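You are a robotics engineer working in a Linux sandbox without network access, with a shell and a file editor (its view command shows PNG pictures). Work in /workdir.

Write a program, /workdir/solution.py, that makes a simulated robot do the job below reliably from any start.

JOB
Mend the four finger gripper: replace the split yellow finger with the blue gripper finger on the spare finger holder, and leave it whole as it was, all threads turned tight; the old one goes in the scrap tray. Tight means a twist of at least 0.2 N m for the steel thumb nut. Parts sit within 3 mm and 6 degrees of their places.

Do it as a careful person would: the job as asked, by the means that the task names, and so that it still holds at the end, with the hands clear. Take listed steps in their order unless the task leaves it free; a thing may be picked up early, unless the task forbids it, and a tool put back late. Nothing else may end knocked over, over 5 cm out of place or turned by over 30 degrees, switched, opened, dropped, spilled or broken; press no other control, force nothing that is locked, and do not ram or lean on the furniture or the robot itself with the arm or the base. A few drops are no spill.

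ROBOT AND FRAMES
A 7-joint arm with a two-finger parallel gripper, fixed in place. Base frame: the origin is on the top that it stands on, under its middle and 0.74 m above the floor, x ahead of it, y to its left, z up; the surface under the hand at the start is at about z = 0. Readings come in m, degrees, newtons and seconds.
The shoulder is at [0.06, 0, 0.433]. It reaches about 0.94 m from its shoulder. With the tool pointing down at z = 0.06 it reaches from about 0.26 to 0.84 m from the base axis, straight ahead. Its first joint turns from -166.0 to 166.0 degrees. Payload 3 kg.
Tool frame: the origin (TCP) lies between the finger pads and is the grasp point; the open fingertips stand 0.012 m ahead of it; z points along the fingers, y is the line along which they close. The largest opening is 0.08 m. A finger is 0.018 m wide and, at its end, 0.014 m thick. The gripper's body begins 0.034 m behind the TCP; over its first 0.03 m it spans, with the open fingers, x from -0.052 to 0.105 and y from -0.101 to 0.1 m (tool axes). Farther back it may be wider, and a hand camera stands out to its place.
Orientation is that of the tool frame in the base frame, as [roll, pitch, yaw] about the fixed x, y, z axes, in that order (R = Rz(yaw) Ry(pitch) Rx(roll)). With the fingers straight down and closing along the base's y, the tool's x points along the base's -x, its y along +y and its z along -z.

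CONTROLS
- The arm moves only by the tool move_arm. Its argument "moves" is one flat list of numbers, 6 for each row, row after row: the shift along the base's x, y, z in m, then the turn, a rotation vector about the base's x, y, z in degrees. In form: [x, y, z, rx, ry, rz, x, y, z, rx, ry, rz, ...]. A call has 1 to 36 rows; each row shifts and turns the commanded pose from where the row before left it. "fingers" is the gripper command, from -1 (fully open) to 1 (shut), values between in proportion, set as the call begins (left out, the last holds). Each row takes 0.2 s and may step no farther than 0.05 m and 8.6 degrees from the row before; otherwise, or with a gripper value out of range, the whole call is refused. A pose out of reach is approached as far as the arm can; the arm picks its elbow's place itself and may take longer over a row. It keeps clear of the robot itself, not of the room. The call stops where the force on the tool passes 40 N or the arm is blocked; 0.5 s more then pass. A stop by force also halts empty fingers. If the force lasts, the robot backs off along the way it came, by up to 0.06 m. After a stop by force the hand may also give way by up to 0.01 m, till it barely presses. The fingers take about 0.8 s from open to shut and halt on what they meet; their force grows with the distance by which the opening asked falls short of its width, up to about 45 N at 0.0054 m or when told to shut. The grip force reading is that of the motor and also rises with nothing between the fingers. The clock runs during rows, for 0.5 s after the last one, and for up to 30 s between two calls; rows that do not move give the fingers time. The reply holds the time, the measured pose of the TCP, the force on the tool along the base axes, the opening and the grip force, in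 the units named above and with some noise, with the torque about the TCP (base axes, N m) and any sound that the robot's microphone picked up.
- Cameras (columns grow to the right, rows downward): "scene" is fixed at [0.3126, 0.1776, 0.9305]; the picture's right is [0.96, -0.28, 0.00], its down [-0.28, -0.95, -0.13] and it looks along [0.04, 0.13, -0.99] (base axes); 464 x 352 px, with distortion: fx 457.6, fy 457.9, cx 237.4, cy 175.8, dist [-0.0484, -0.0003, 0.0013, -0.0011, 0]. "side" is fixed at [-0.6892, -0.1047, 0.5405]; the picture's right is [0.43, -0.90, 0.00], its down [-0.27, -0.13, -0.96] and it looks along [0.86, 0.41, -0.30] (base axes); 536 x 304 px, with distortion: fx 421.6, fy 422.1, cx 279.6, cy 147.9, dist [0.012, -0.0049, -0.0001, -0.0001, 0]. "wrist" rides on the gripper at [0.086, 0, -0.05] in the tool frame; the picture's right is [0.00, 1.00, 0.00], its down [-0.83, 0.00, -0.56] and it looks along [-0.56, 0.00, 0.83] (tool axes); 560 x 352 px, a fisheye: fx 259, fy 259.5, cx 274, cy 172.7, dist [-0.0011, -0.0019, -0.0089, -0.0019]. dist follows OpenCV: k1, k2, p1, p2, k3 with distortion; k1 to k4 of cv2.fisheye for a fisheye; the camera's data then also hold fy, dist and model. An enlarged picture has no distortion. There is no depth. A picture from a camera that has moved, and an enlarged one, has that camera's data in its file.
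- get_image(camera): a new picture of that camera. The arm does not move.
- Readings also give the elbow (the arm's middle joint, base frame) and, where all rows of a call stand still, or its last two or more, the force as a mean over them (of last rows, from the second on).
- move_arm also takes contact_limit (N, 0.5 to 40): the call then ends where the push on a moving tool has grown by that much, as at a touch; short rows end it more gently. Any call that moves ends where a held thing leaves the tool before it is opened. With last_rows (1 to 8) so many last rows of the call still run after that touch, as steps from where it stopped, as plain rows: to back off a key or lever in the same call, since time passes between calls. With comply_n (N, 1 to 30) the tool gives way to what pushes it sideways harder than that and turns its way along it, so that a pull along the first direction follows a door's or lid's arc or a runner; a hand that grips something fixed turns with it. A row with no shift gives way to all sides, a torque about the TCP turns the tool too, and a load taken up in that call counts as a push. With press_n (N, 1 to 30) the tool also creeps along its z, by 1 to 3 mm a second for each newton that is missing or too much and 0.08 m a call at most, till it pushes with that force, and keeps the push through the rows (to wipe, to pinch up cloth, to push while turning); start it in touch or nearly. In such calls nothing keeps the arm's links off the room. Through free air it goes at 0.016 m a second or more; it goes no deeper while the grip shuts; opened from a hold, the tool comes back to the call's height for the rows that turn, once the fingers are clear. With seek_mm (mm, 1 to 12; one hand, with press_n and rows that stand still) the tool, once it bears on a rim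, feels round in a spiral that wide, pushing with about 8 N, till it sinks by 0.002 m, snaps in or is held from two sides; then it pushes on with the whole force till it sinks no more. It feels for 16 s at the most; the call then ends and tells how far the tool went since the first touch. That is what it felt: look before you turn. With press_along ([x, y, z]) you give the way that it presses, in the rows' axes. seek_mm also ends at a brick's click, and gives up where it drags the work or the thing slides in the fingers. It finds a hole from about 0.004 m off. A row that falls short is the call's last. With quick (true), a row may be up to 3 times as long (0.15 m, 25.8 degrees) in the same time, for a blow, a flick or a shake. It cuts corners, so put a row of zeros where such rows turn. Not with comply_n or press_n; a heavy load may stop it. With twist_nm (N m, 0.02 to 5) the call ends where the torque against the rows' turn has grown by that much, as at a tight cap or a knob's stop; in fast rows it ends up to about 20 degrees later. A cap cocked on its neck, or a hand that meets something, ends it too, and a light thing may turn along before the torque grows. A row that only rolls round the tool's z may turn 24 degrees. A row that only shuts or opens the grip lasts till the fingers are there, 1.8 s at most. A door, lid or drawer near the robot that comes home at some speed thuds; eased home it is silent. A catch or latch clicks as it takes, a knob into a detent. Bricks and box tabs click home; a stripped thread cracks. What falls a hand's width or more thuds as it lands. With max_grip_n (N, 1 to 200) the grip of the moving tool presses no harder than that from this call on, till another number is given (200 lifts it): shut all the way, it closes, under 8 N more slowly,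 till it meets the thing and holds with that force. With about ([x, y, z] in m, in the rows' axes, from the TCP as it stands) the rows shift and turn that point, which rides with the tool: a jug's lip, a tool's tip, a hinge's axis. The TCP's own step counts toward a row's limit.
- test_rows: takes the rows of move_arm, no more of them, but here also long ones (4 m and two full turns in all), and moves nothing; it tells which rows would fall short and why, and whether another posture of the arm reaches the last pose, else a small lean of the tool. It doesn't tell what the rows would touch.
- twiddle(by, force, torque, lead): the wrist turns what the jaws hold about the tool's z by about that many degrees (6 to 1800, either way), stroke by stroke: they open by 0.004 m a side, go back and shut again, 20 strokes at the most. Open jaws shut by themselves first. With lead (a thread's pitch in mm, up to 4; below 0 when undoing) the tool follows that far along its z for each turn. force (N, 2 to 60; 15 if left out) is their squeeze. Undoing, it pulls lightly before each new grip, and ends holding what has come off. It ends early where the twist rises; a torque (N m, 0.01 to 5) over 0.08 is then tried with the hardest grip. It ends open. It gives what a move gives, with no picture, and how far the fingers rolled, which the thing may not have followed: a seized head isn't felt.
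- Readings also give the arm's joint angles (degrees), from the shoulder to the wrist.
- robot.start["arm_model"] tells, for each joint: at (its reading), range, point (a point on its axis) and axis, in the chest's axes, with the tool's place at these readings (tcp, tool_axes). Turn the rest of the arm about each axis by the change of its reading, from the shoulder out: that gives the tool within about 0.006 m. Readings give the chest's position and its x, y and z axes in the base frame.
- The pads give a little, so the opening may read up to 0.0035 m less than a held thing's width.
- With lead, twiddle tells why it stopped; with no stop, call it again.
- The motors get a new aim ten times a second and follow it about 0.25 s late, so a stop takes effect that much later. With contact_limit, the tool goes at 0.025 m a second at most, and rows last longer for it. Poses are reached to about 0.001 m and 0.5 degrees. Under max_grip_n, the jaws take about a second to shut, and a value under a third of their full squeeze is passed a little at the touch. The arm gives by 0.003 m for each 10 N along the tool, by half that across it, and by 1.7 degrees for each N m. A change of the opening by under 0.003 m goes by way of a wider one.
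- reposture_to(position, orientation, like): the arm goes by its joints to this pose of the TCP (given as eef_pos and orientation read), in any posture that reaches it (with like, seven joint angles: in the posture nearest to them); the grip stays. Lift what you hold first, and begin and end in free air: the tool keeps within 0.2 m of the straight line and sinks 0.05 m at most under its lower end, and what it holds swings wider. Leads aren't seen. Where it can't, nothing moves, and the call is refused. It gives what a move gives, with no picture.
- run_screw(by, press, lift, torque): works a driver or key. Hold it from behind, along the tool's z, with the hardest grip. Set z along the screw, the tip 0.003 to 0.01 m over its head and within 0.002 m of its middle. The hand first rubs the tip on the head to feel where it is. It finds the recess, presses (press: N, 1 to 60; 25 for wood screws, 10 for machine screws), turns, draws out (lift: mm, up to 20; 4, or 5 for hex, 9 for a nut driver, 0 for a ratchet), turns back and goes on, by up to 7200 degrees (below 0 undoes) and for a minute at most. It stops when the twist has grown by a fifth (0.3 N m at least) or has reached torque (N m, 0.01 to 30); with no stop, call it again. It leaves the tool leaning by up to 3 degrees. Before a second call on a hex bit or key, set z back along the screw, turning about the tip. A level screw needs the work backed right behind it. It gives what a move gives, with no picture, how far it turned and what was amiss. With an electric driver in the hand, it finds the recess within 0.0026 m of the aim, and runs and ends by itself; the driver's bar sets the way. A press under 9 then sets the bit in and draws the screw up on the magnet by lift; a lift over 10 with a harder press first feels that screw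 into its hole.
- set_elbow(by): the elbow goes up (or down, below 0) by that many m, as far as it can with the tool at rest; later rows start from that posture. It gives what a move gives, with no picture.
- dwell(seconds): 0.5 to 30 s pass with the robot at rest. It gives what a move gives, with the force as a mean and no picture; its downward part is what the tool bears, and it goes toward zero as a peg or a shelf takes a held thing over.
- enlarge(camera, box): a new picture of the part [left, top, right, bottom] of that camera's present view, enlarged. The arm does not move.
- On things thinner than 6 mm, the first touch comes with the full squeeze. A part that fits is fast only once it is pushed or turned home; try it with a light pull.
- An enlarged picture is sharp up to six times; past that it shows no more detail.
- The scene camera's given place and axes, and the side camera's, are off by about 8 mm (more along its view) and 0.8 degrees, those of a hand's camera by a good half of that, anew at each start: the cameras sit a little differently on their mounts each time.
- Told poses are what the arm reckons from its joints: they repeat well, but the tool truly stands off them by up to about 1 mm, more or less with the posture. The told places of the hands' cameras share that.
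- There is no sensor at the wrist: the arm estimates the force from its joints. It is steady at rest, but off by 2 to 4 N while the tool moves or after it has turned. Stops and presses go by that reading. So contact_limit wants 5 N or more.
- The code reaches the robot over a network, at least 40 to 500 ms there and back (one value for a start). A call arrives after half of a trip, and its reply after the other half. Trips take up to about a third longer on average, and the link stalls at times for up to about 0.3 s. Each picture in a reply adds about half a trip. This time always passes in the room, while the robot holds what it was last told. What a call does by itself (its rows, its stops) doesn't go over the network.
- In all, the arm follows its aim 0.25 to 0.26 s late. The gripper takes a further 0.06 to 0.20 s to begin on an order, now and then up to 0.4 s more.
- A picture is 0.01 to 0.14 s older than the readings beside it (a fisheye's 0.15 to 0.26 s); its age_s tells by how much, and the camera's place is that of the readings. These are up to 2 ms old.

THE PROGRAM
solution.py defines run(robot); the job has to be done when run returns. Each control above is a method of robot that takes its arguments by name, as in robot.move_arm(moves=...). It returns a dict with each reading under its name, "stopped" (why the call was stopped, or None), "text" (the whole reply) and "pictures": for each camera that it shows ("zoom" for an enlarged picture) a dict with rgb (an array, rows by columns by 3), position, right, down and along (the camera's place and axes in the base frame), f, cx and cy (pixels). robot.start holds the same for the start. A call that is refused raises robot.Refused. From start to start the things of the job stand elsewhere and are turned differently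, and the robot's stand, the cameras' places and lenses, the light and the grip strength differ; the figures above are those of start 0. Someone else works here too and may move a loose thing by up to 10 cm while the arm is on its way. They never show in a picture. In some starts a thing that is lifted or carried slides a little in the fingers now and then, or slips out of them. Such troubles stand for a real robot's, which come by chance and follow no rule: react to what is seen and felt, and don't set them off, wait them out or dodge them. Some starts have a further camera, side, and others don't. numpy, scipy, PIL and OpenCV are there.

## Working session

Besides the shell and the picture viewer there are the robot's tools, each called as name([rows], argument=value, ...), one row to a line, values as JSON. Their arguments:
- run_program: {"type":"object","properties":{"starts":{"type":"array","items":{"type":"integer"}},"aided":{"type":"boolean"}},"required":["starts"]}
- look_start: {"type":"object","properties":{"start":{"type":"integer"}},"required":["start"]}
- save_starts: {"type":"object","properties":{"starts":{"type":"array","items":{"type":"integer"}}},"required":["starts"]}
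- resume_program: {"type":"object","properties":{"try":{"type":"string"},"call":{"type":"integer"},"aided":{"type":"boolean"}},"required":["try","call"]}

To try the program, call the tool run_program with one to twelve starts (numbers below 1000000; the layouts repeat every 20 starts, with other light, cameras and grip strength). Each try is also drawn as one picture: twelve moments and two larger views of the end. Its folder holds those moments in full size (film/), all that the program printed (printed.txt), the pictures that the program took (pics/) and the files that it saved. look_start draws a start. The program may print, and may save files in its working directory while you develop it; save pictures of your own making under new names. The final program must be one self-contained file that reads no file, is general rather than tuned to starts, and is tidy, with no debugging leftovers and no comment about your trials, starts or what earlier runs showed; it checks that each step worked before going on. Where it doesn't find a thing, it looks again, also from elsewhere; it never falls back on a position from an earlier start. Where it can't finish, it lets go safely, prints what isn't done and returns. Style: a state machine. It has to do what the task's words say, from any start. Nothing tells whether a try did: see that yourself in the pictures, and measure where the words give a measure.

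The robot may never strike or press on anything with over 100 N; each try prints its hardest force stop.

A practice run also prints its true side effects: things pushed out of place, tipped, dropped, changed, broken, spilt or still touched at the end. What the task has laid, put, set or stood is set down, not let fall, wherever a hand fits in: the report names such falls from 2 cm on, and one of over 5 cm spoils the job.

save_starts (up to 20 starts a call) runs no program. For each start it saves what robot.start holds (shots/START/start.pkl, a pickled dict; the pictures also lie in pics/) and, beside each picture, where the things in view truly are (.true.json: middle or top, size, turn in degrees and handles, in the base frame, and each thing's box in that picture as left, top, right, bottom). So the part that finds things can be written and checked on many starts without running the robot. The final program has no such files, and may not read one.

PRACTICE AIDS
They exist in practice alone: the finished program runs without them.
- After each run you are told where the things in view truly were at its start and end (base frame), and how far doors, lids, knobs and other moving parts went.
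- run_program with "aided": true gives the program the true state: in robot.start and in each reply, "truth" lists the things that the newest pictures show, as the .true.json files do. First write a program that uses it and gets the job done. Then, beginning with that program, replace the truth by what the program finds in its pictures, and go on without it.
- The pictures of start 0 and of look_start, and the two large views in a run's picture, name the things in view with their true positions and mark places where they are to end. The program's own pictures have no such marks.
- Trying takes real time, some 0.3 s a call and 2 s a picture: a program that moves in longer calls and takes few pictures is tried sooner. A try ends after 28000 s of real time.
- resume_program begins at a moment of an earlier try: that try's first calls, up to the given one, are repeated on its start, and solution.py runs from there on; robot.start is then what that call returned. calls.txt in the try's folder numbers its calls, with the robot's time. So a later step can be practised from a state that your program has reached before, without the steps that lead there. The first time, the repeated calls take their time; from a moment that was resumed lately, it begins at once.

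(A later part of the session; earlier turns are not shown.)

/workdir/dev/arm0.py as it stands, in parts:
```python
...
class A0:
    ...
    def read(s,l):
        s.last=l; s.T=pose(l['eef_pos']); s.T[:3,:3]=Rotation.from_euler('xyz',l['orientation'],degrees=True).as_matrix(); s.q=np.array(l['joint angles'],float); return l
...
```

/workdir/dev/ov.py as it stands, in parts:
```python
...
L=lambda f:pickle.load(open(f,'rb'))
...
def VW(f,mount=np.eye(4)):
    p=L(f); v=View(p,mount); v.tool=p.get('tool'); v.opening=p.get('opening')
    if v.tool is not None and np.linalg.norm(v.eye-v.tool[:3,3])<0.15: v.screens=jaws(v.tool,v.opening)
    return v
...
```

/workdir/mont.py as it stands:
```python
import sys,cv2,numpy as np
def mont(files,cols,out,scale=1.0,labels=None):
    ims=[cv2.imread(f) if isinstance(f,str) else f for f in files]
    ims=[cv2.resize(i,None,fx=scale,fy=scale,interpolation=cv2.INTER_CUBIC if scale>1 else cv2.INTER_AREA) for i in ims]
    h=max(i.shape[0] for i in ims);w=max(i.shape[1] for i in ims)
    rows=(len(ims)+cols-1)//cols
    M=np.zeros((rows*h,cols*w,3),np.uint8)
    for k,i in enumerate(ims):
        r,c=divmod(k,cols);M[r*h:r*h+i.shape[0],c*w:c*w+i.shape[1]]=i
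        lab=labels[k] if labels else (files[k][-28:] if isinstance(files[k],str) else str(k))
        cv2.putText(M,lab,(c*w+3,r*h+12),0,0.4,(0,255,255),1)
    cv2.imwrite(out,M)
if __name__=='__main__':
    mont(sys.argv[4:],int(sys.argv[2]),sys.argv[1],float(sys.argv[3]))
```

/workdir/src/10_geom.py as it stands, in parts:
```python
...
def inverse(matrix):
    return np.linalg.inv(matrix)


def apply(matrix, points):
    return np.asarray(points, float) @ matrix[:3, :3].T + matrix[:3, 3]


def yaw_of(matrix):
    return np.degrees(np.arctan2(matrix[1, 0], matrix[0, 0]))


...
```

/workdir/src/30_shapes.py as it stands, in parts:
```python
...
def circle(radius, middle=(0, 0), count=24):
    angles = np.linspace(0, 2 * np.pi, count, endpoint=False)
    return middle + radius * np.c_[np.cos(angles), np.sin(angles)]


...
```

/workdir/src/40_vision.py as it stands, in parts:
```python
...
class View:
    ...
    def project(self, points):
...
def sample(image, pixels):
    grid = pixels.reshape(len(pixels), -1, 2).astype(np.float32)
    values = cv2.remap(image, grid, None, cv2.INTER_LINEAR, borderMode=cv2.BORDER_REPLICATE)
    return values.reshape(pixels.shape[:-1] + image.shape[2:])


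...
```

View /workdir/v/a.png

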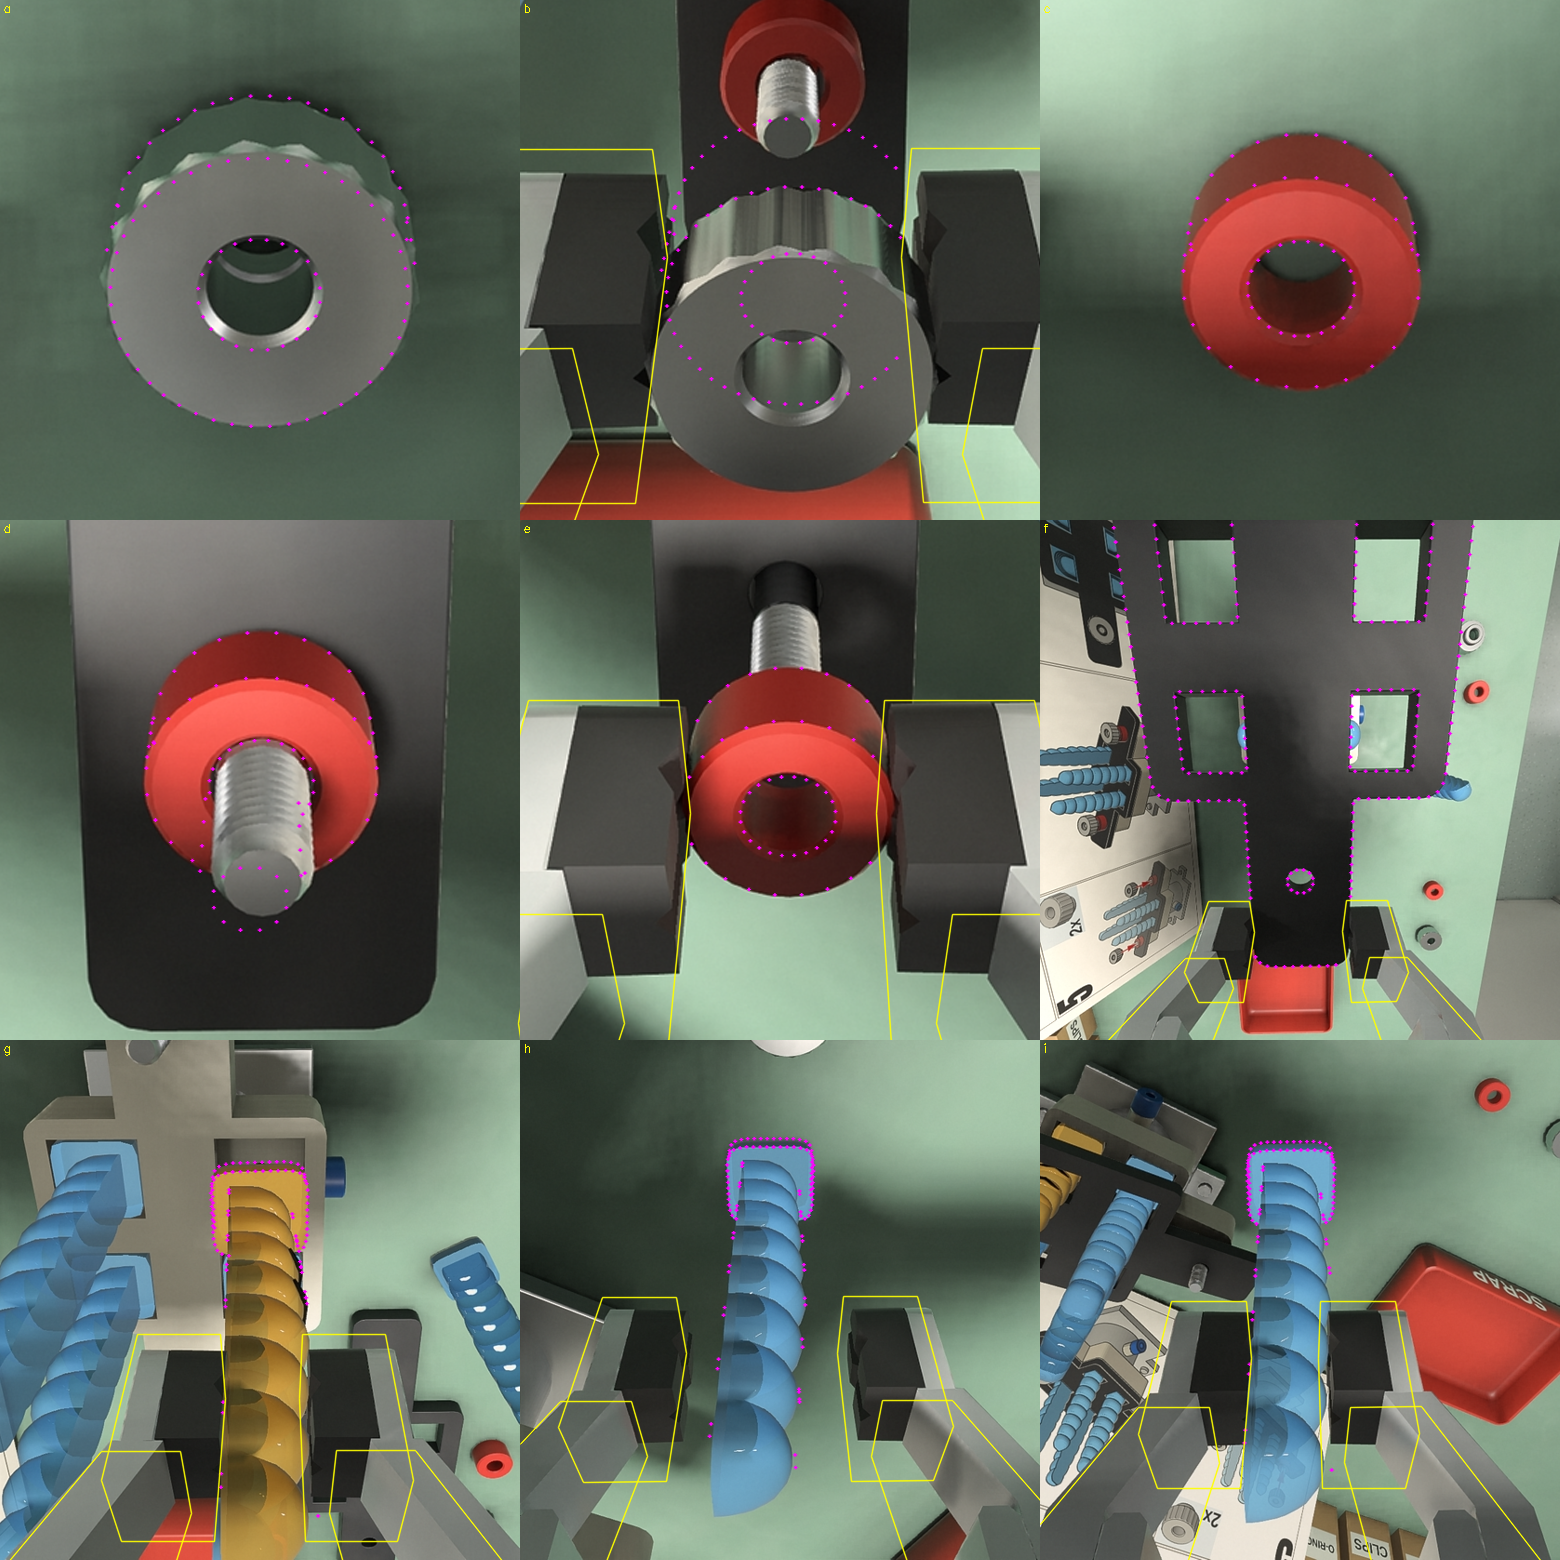

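```bash
cd /workdir; cat > t12.py <<'E'
exec(open('dev/ov.py').read())
for f in ['011_start18/nut_table','011_start18/held_nut','011_start18/spacer_table','011_start18/spacer_on','011_start18/held_spacer','011_start18/plate_top','013_start18/p2z','013_start18/y3z','013_start18/pocket2','015_start18/sa','015_start18/sc','015_start18/n','017_start18/n0','017_start18/u','014_start18/h0','014_start18/h1','016_start18/g0','016_start18/g1']:
    v=VW('runs/'+f+'.pkl'); R=inverse(v.tool)@v.told; print(f,R[:3,3]*1000,Rotation.from_matrix(R[:3,:3]).as_rotvec(degrees=True).round(2),round(yaw_of(v.tool)))
ims=[]
for f in ['011_start18/held_nut','011_start18/held_spacer','014_start18/h0','016_start18/g0','017_start18/n0','015_start18/n']:
    v=VW('runs/'+f+'.pkl'); X,Y=np.meshgrid(np.arange(-0.03,0.03,0.00012),np.arange(0.02,-0.03,-0.00012)); P=np.stack([X*0+0.009,X,Y],-1)
    T=v.told@inverse(inverse(v.tool)@v.told)
    im=sample(np.ascontiguousarray(v.rgb[...,::-1]),v.project(apply(T,P)))
    for y in np.arange(-0.03,0.03,0.005):
        for z in np.arange(-0.025,0.02,0.005): cv2.circle(im,(int(round((y+0.03)/0.00012)),int(round((0.02-z)/0.00012))),2 if abs(y)<1e-6 or abs(z)<1e-6 else 1,(0,255,255),-1)
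    ims.append(im)
mont(ims,3,'v/a.png',1,list('abcdef'))
E
python3 t12.py
```

```text
011_start18/nut_table [ 85.2557  -0.0385 -51.6658] [-26.86 -26.79  87.13] -135
011_start18/held_nut [ 85.5726  -0.0578 -51.5312] [-26.86 -26.79  87.01] -135
011_start18/spacer_table [ 87.4952   0.0707 -50.7783] [-26.79 -26.79  87.13] 45
011_start18/spacer_on [ 87.3379  -0.009  -51.3075] [-26.71 -26.83  87.11] 45
011_start18/held_spacer [ 87.6177  -0.341  -51.0145] [-26.73 -26.82  87.06] 45
011_start18/plate_top [ 85.2295  -0.232  -51.4314] [-26.82 -26.82  87.03] -135
013_start18/p2z [ 85.5369   0.2241 -51.4368] [-26.85 -26.77  87.1 ] -135
013_start18/y3z [ 85.1606   0.1466 -51.464 ] [-26.86 -26.86  87.06] -135
013_start18/pocket2 [ 85.7139  -0.1414 -51.6174] [-26.89 -26.84  87.03] -135
015_start18/sa [ 85.6639   0.805  -51.6423] [-26.91 -26.72  87.07] 164
015_start18/sc [ 85.6898   0.5992 -51.2341] [-26.81 -26.76  87.05] 164
015_start18/n [ 85.3093  -0.0839 -51.4931] [-26.88 -26.77  87.02] -135
017_start18/n0 [ 86.9442   0.5095 -51.4639] [-26.77 -26.76  86.98] 85
017_start18/u [ 87.2589  -0.0376 -51.0801] [-26.69 -26.78  87.04] 53
014_start18/h0 [ 87.2228  -0.104  -51.2171] [-26.78 -26.84  87.08] 45
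014_start18/h1 [ 87.6059   0.2537 -50.7866] [-26.78 -26.81  87.04] 45
016_start18/g0 [ 85.6703  -0.3536 -51.625 ] [-26.84 -26.86  87.02] -135
016_start18/g1 [ 85.7741   0.123  -51.5586] [-26.84 -26.83  87.09] -135
```

View /workdir/v/a.png

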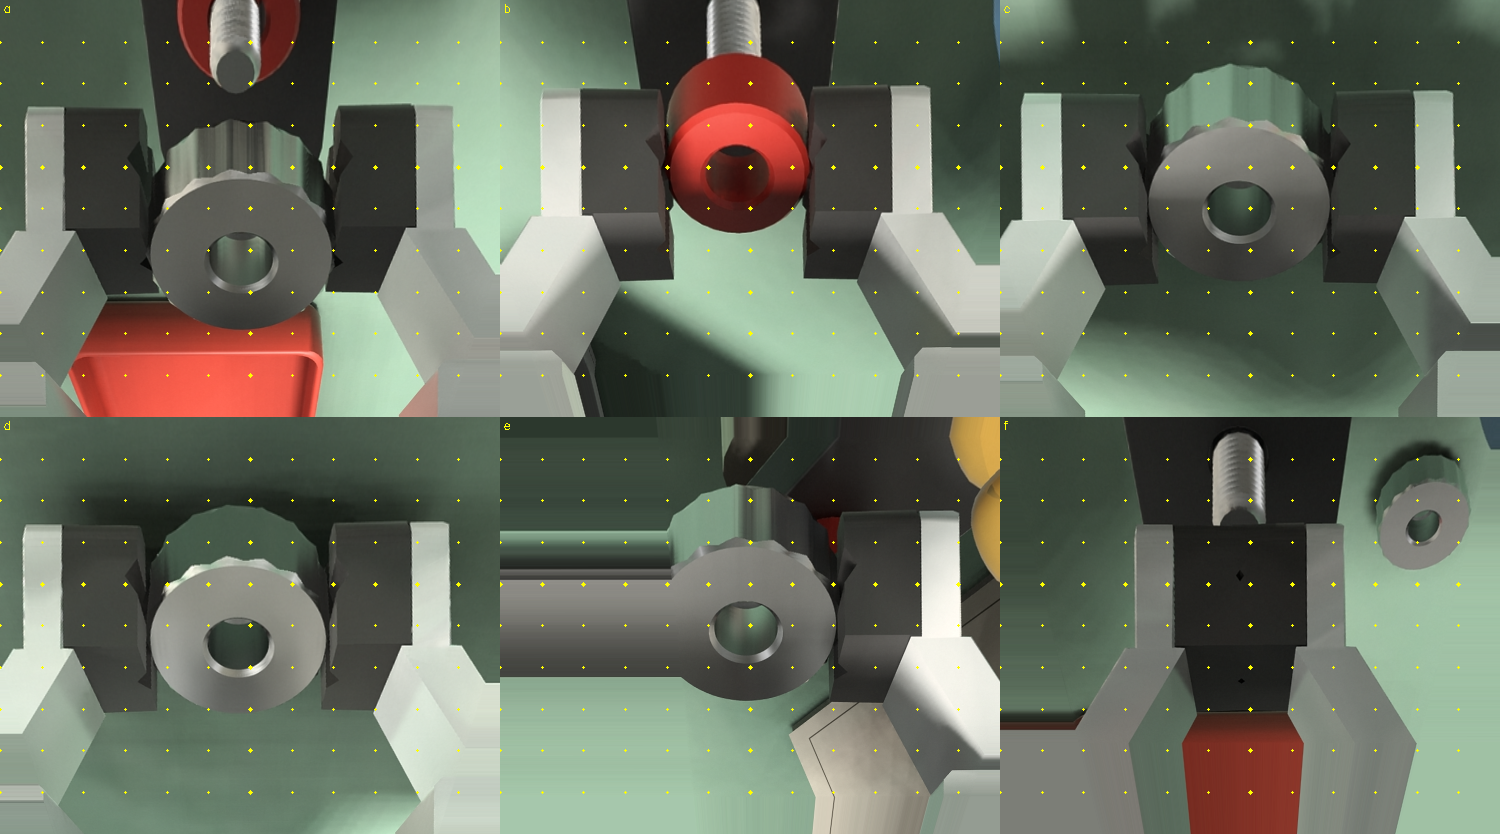

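```bash
cd /workdir; cat > t13.py <<'E'
exec(open('dev/ov.py').read())
def tint(rgb):
    x=np.log(cv2.GaussianBlur(rgb.astype(np.float32),(0,0),0.8)+6); return np.dstack([x[...,0]-x[...,1],x[...,2]-x[...,1]])
ims=[];pl=np.zeros((700,700,3),np.uint8)
for s in range(20):
    st=L(f'shots/{s}/start.pkl'); rgb=st['pictures']['wrist']['rgb']; t=tint(rgb); ok=rgb.max(2)>25
    g=ok&(t[...,0]<-0.12)&(t[...,1]<-0.0)&(t[...,1]>-0.4); ref=np.median(t[g],0); print(s,ref,t[g].std(0),g.mean().round(2))
    d=t-ref
    for (a,b),c in zip(d[ok][::7],rgb[ok][::7]):
        x,y=int(250+a*300),int(300-b*300)
        if 0<=x<700 and 0<=y<700: pl[y,x]=c[::-1]
    if s%2==0 or s in(13,17):
        m=np.zeros_like(rgb); m[...,1]=np.clip(255-np.linalg.norm(d,axis=2)*1000,0,255); m[...,2]=255*(np.linalg.norm(d,axis=2)<0.1); ims+= [rgb[...,::-1].copy(),m]
for k in range(-5,15): cv2.circle(pl,(250+30*k,300),1,(255,255,255),-1); cv2.circle(pl,(250,300+30*k-90),1,(255,255,255),-1)
mont(ims,4,'v/a.png',0.7,[str(i//2) for i in range(len(ims))]); cv2.imwrite('v/b.png',cv2.resize(cv2.dilate(pl,np.ones((2,2))),None,fx=1.3,fy=1.3))
E
python3 t13.py
```

```text
0 [-0.2005 -0.1385] [0.022  0.0154] 0.31
1 [-0.1713 -0.1144] [0.0159 0.0123] 0.33
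2 [-0.1935 -0.1471] [0.0141 0.0122] 0.32
3 [-0.2431 -0.0924] [0.0397 0.0221] 0.4
4 [-0.1267 -0.232 ] [0.0258 0.053 ] 0.09
5 [-0.2135 -0.1481] [0.0256 0.0289] 0.22
6 [-0.1956 -0.0967] [0.0214 0.0141] 0.14
7 [-0.183  -0.1242] [0.0181 0.0114] 0.3
8 [-0.1614 -0.128 ] [0.0137 0.0106] 0.27
9 [-0.1999 -0.1693] [0.0245 0.0353] 0.16
10 [-0.1359 -0.1817] [0.01   0.0145] 0.22
11 [-0.2501 -0.0831] [0.0577 0.0279] 0.25
12 [-0.2002 -0.1769] [0.0193 0.0192] 0.3
13 [-0.1442 -0.1332] [0.0105 0.0142] 0.22
14 [-0.2094 -0.1222] [0.0221 0.0249] 0.19
15 [-0.1825 -0.1469] [0.0174 0.0164] 0.25
16 [-0.2354 -0.047 ] [0.0419 0.0238] 0.41
17 [-0.2088 -0.1061] [0.0237 0.0144] 0.35
18 [-0.1702 -0.1499] [0.0165 0.0117] 0.28
19 [-0.2405 -0.1123] [0.0462 0.0244] 0.4
```

View /workdir/v/a.png

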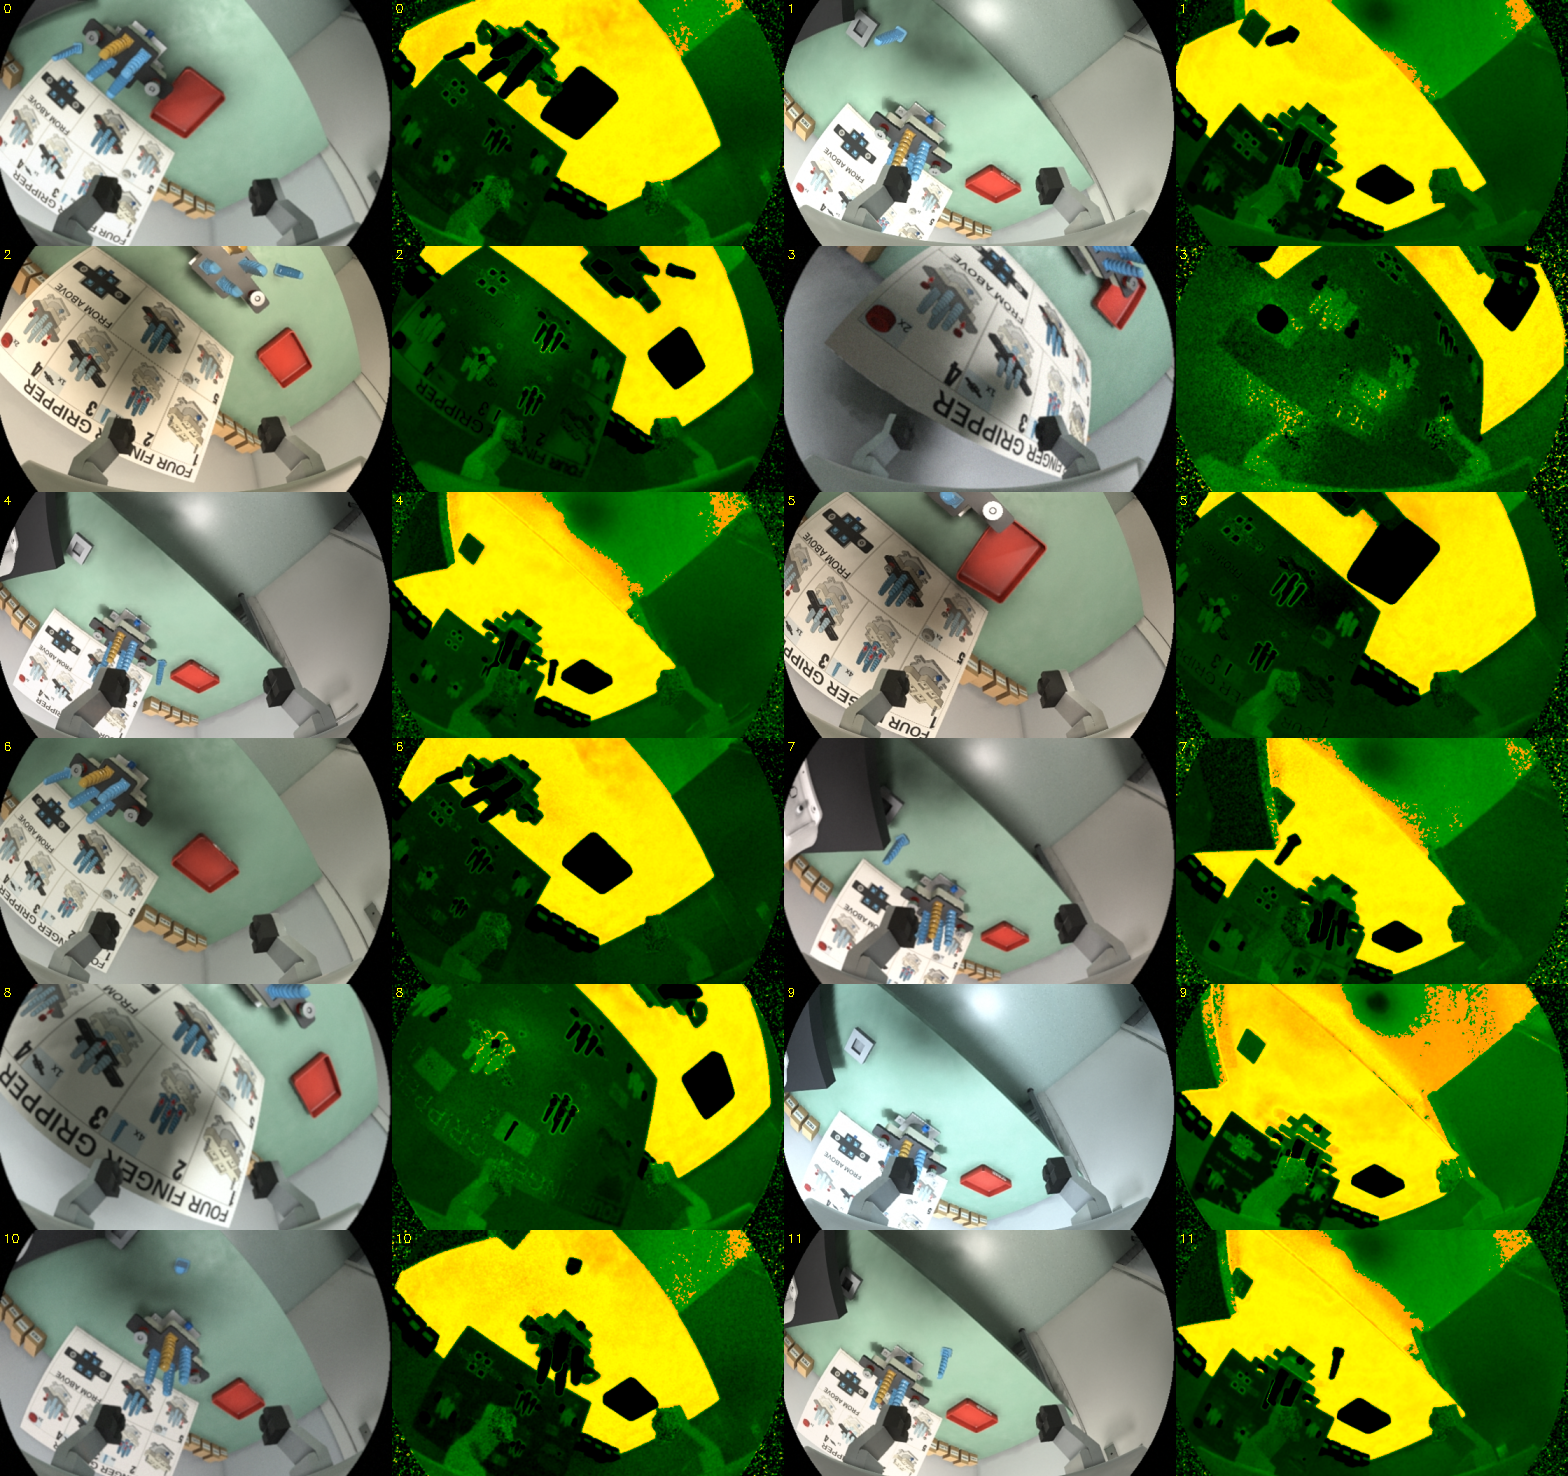

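View /workdir/v/b.png

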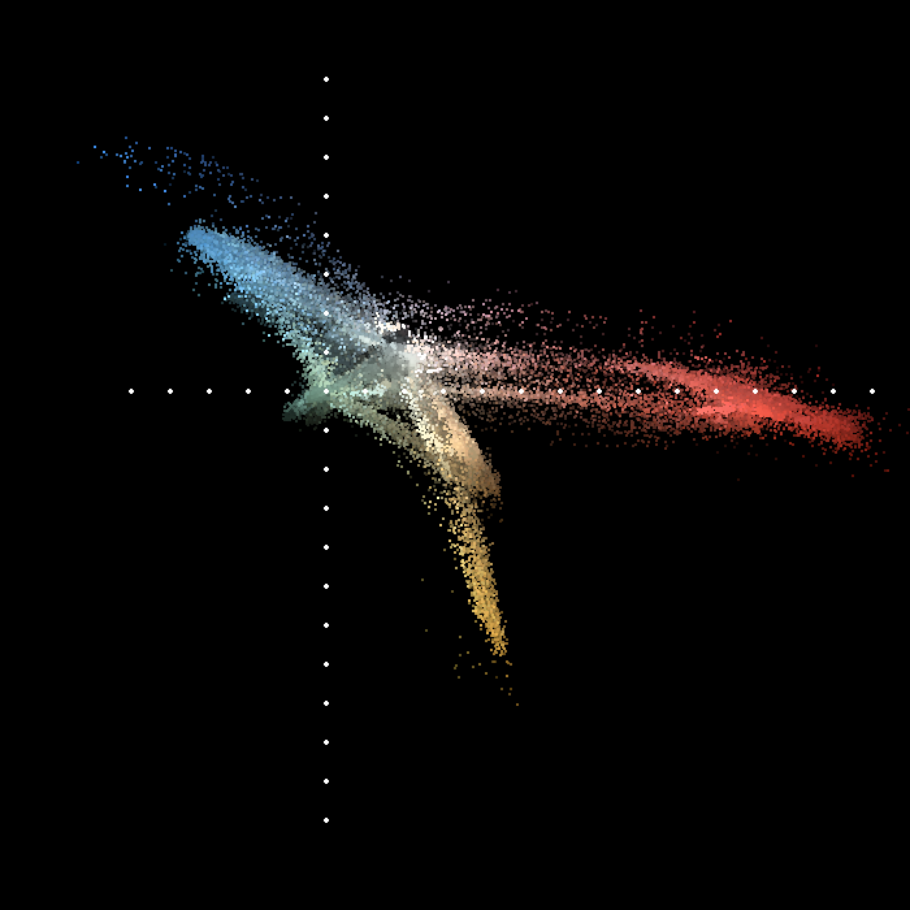

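```bash
cd /workdir; ls; ls src dev; cat src/10_geom.py src/20_kin.py
```

```text
dev
mont.py
pics
runs
shots
solution.py
src
start0
t1.py
t10.py
t11.py
t12.py
t13.py
t2.py
t3.py
t4.py
t5.py
t6.py
t7.py
t8.py
t9.py
tr.py
v
dev:
arm0.py
e1.py
e10.py
e11.py
e12.py
e13.py
e2.py
e3.py
e4.py
e5.py
e6.py
e7.py
e8.py
e9.py
kin.py
lib.py
m18.npy
ov.py

src:
10_geom.py
20_kin.py
30_shapes.py
40_vision.py
import cv2
import numpy as np
from scipy import ndimage
from scipy.spatial import ConvexHull
from scipy.spatial.transform import Rotation

UP = np.array([0.0, 0.0, 1.0])


class Trouble(Exception):
    """A step did not work out."""


# ---------------------------------------------------------------- geometry

def pose(position=(0, 0, 0), turn=(0, 0, 0)):
    """4 x 4 transform from a position and a rotation vector in degrees."""
    matrix = np.eye(4)
    matrix[:3, :3] = Rotation.from_rotvec(turn, degrees=True).as_matrix()
    matrix[:3, 3] = position
    return matrix


def yawed(degrees, position=(0, 0, 0)):
    return pose(position, (0, 0, degrees))


def hand_pose(position, yaw, lean=0.0):
    """Tool pointing down, its camera towards `yaw` and raised by `lean`."""
    return yawed(yaw, position) @ pose(turn=(180, 0, 0)) @ pose(turn=(0, lean, 0))


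def raised(matrix, height):
    return pose(height * UP) @ matrix


def at_height(matrix, z):
    return raised(matrix, z - matrix[2, 3])


def inverse(matrix):
    return np.linalg.inv(matrix)


def apply(matrix, points):
    return np.asarray(points, float) @ matrix[:3, :3].T + matrix[:3, 3]


def yaw_of(matrix):
    return np.degrees(np.arctan2(matrix[1, 0], matrix[0, 0]))


def tilt_of(matrix):
    return np.degrees(np.arccos(np.clip(matrix[2, 2], -1, 1)))


def wrap(degrees, period=360.0):
    return (degrees + period / 2) % period - period / 2


def difference(a, b):
    """Shift (m) and turn (rotation vector, degrees) that lead from pose a to pose b."""
    turn = Rotation.from_matrix(b[:3, :3] @ a[:3, :3].T).as_rotvec(degrees=True)
    return b[:3, 3] - a[:3, 3], turn


def between(a, b, stride, swing):
    """Poses after a up to b, at most `stride` m and `swing` degrees apart."""
    shift, turn = difference(a, b)
    count = int(max(1, np.ceil(np.linalg.norm(shift) / stride), np.ceil(np.linalg.norm(turn) / swing)))
    steps = []
    for share in np.arange(1, count + 1) / count:
        step = pose(turn=turn * share) @ a
        step[:3, 3] = a[:3, 3] + shift * share
        steps.append(step)
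    return steps


def along(poses, stride, swing):
    steps = []
    for a, b in zip(poses, poses[1:]):
        steps += between(a, b, stride, swing)
    return steps


def unit(vectors):
    return vectors / np.maximum(np.linalg.norm(vectors, axis=-1, keepdims=True), 1e-12)


# ---------------------------------------------------------------- arm model

class Kinematics:
    """The arm's joints, for many postures at once."""

    def __init__(self, start):
        model, chest = start["arm_model"], np.array(start["chest position"])
        self.rest = np.array(model["at"])
        self.low, self.high = np.array(model["range"]).T
        self.points = np.array(model["point"]) + chest
        self.axes = unit(np.array(model["axis"]))
        self.cross = np.array([np.cross(np.eye(3), axis) for axis in self.axes])
        self.tool = pose(np.array(model["tcp"]) + chest)
        self.tool[:3, :3] = Rotation.from_matrix(np.array(model["tool_axes"]).T).as_matrix()

    def forward(self, joints):
        """Tool poses, points on the joint axes, and the axes."""
        angles = np.radians(joints - self.rest)[:, :, None, None]
        turns = np.eye(3) + np.sin(angles) * self.cross + (1 - np.cos(angles)) * (self.cross @ self.cross)
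        frame = np.tile(np.eye(4), (len(joints), 1, 1))
        points, axes = [], []
        for i, point in enumerate(self.points):
            points.append(frame[:, :3, :3] @ point + frame[:, :3, 3])
            axes.append(frame[:, :3, :3] @ self.axes[i])
            frame[:, :3, :3] = frame[:, :3, :3] @ turns[:, i]
            frame[:, :3, 3] = points[-1] - frame[:, :3, :3] @ point
        return frame @ self.tool, np.stack(points, 1), np.stack(axes, 1)

    def solve(self, joints, goal, rounds):
        """Go to `goal` by the least joint motion, as the robot does. Also tells which postures got there."""
        for _ in range(rounds):
            tool, points, axes = self.forward(joints)
            turn = Rotation.from_matrix(goal[:3, :3] @ tool[:, :3, :3].transpose(0, 2, 1)).as_rotvec()
            error = np.hstack([goal[:3, 3] - tool[:, :3, 3], turn])
            columns = np.concatenate([np.cross(axes, tool[:, None, :3, 3] - points), axes], 2)
            gram = columns.transpose(0, 2, 1) @ columns + 1e-5 * np.eye(6)
            step = (columns @ np.linalg.solve(gram, error[:, :, None]))[:, :, 0]
            joints = joints + np.degrees(step * np.minimum(1, 0.4 / (np.abs(step).max(1, keepdims=True) + 1e-9)))
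        return joints, np.abs(error).max(1) < 0.004

    def postures(self, goal):
        """A spread of postures that reach `goal`."""
        seeds = np.random.default_rng(0).uniform(self.low, self.high, (400, 7))
        joints, reached = self.solve(seeds, goal, 30)
        middle = (self.low + self.high) / 2
        joints = wrap(joints - middle) + middle
        return joints[reached & (self.margin(joints) > 0)]

    def margin(self, joints):
        return np.minimum(joints - self.low, self.high - joints).min(1)
```

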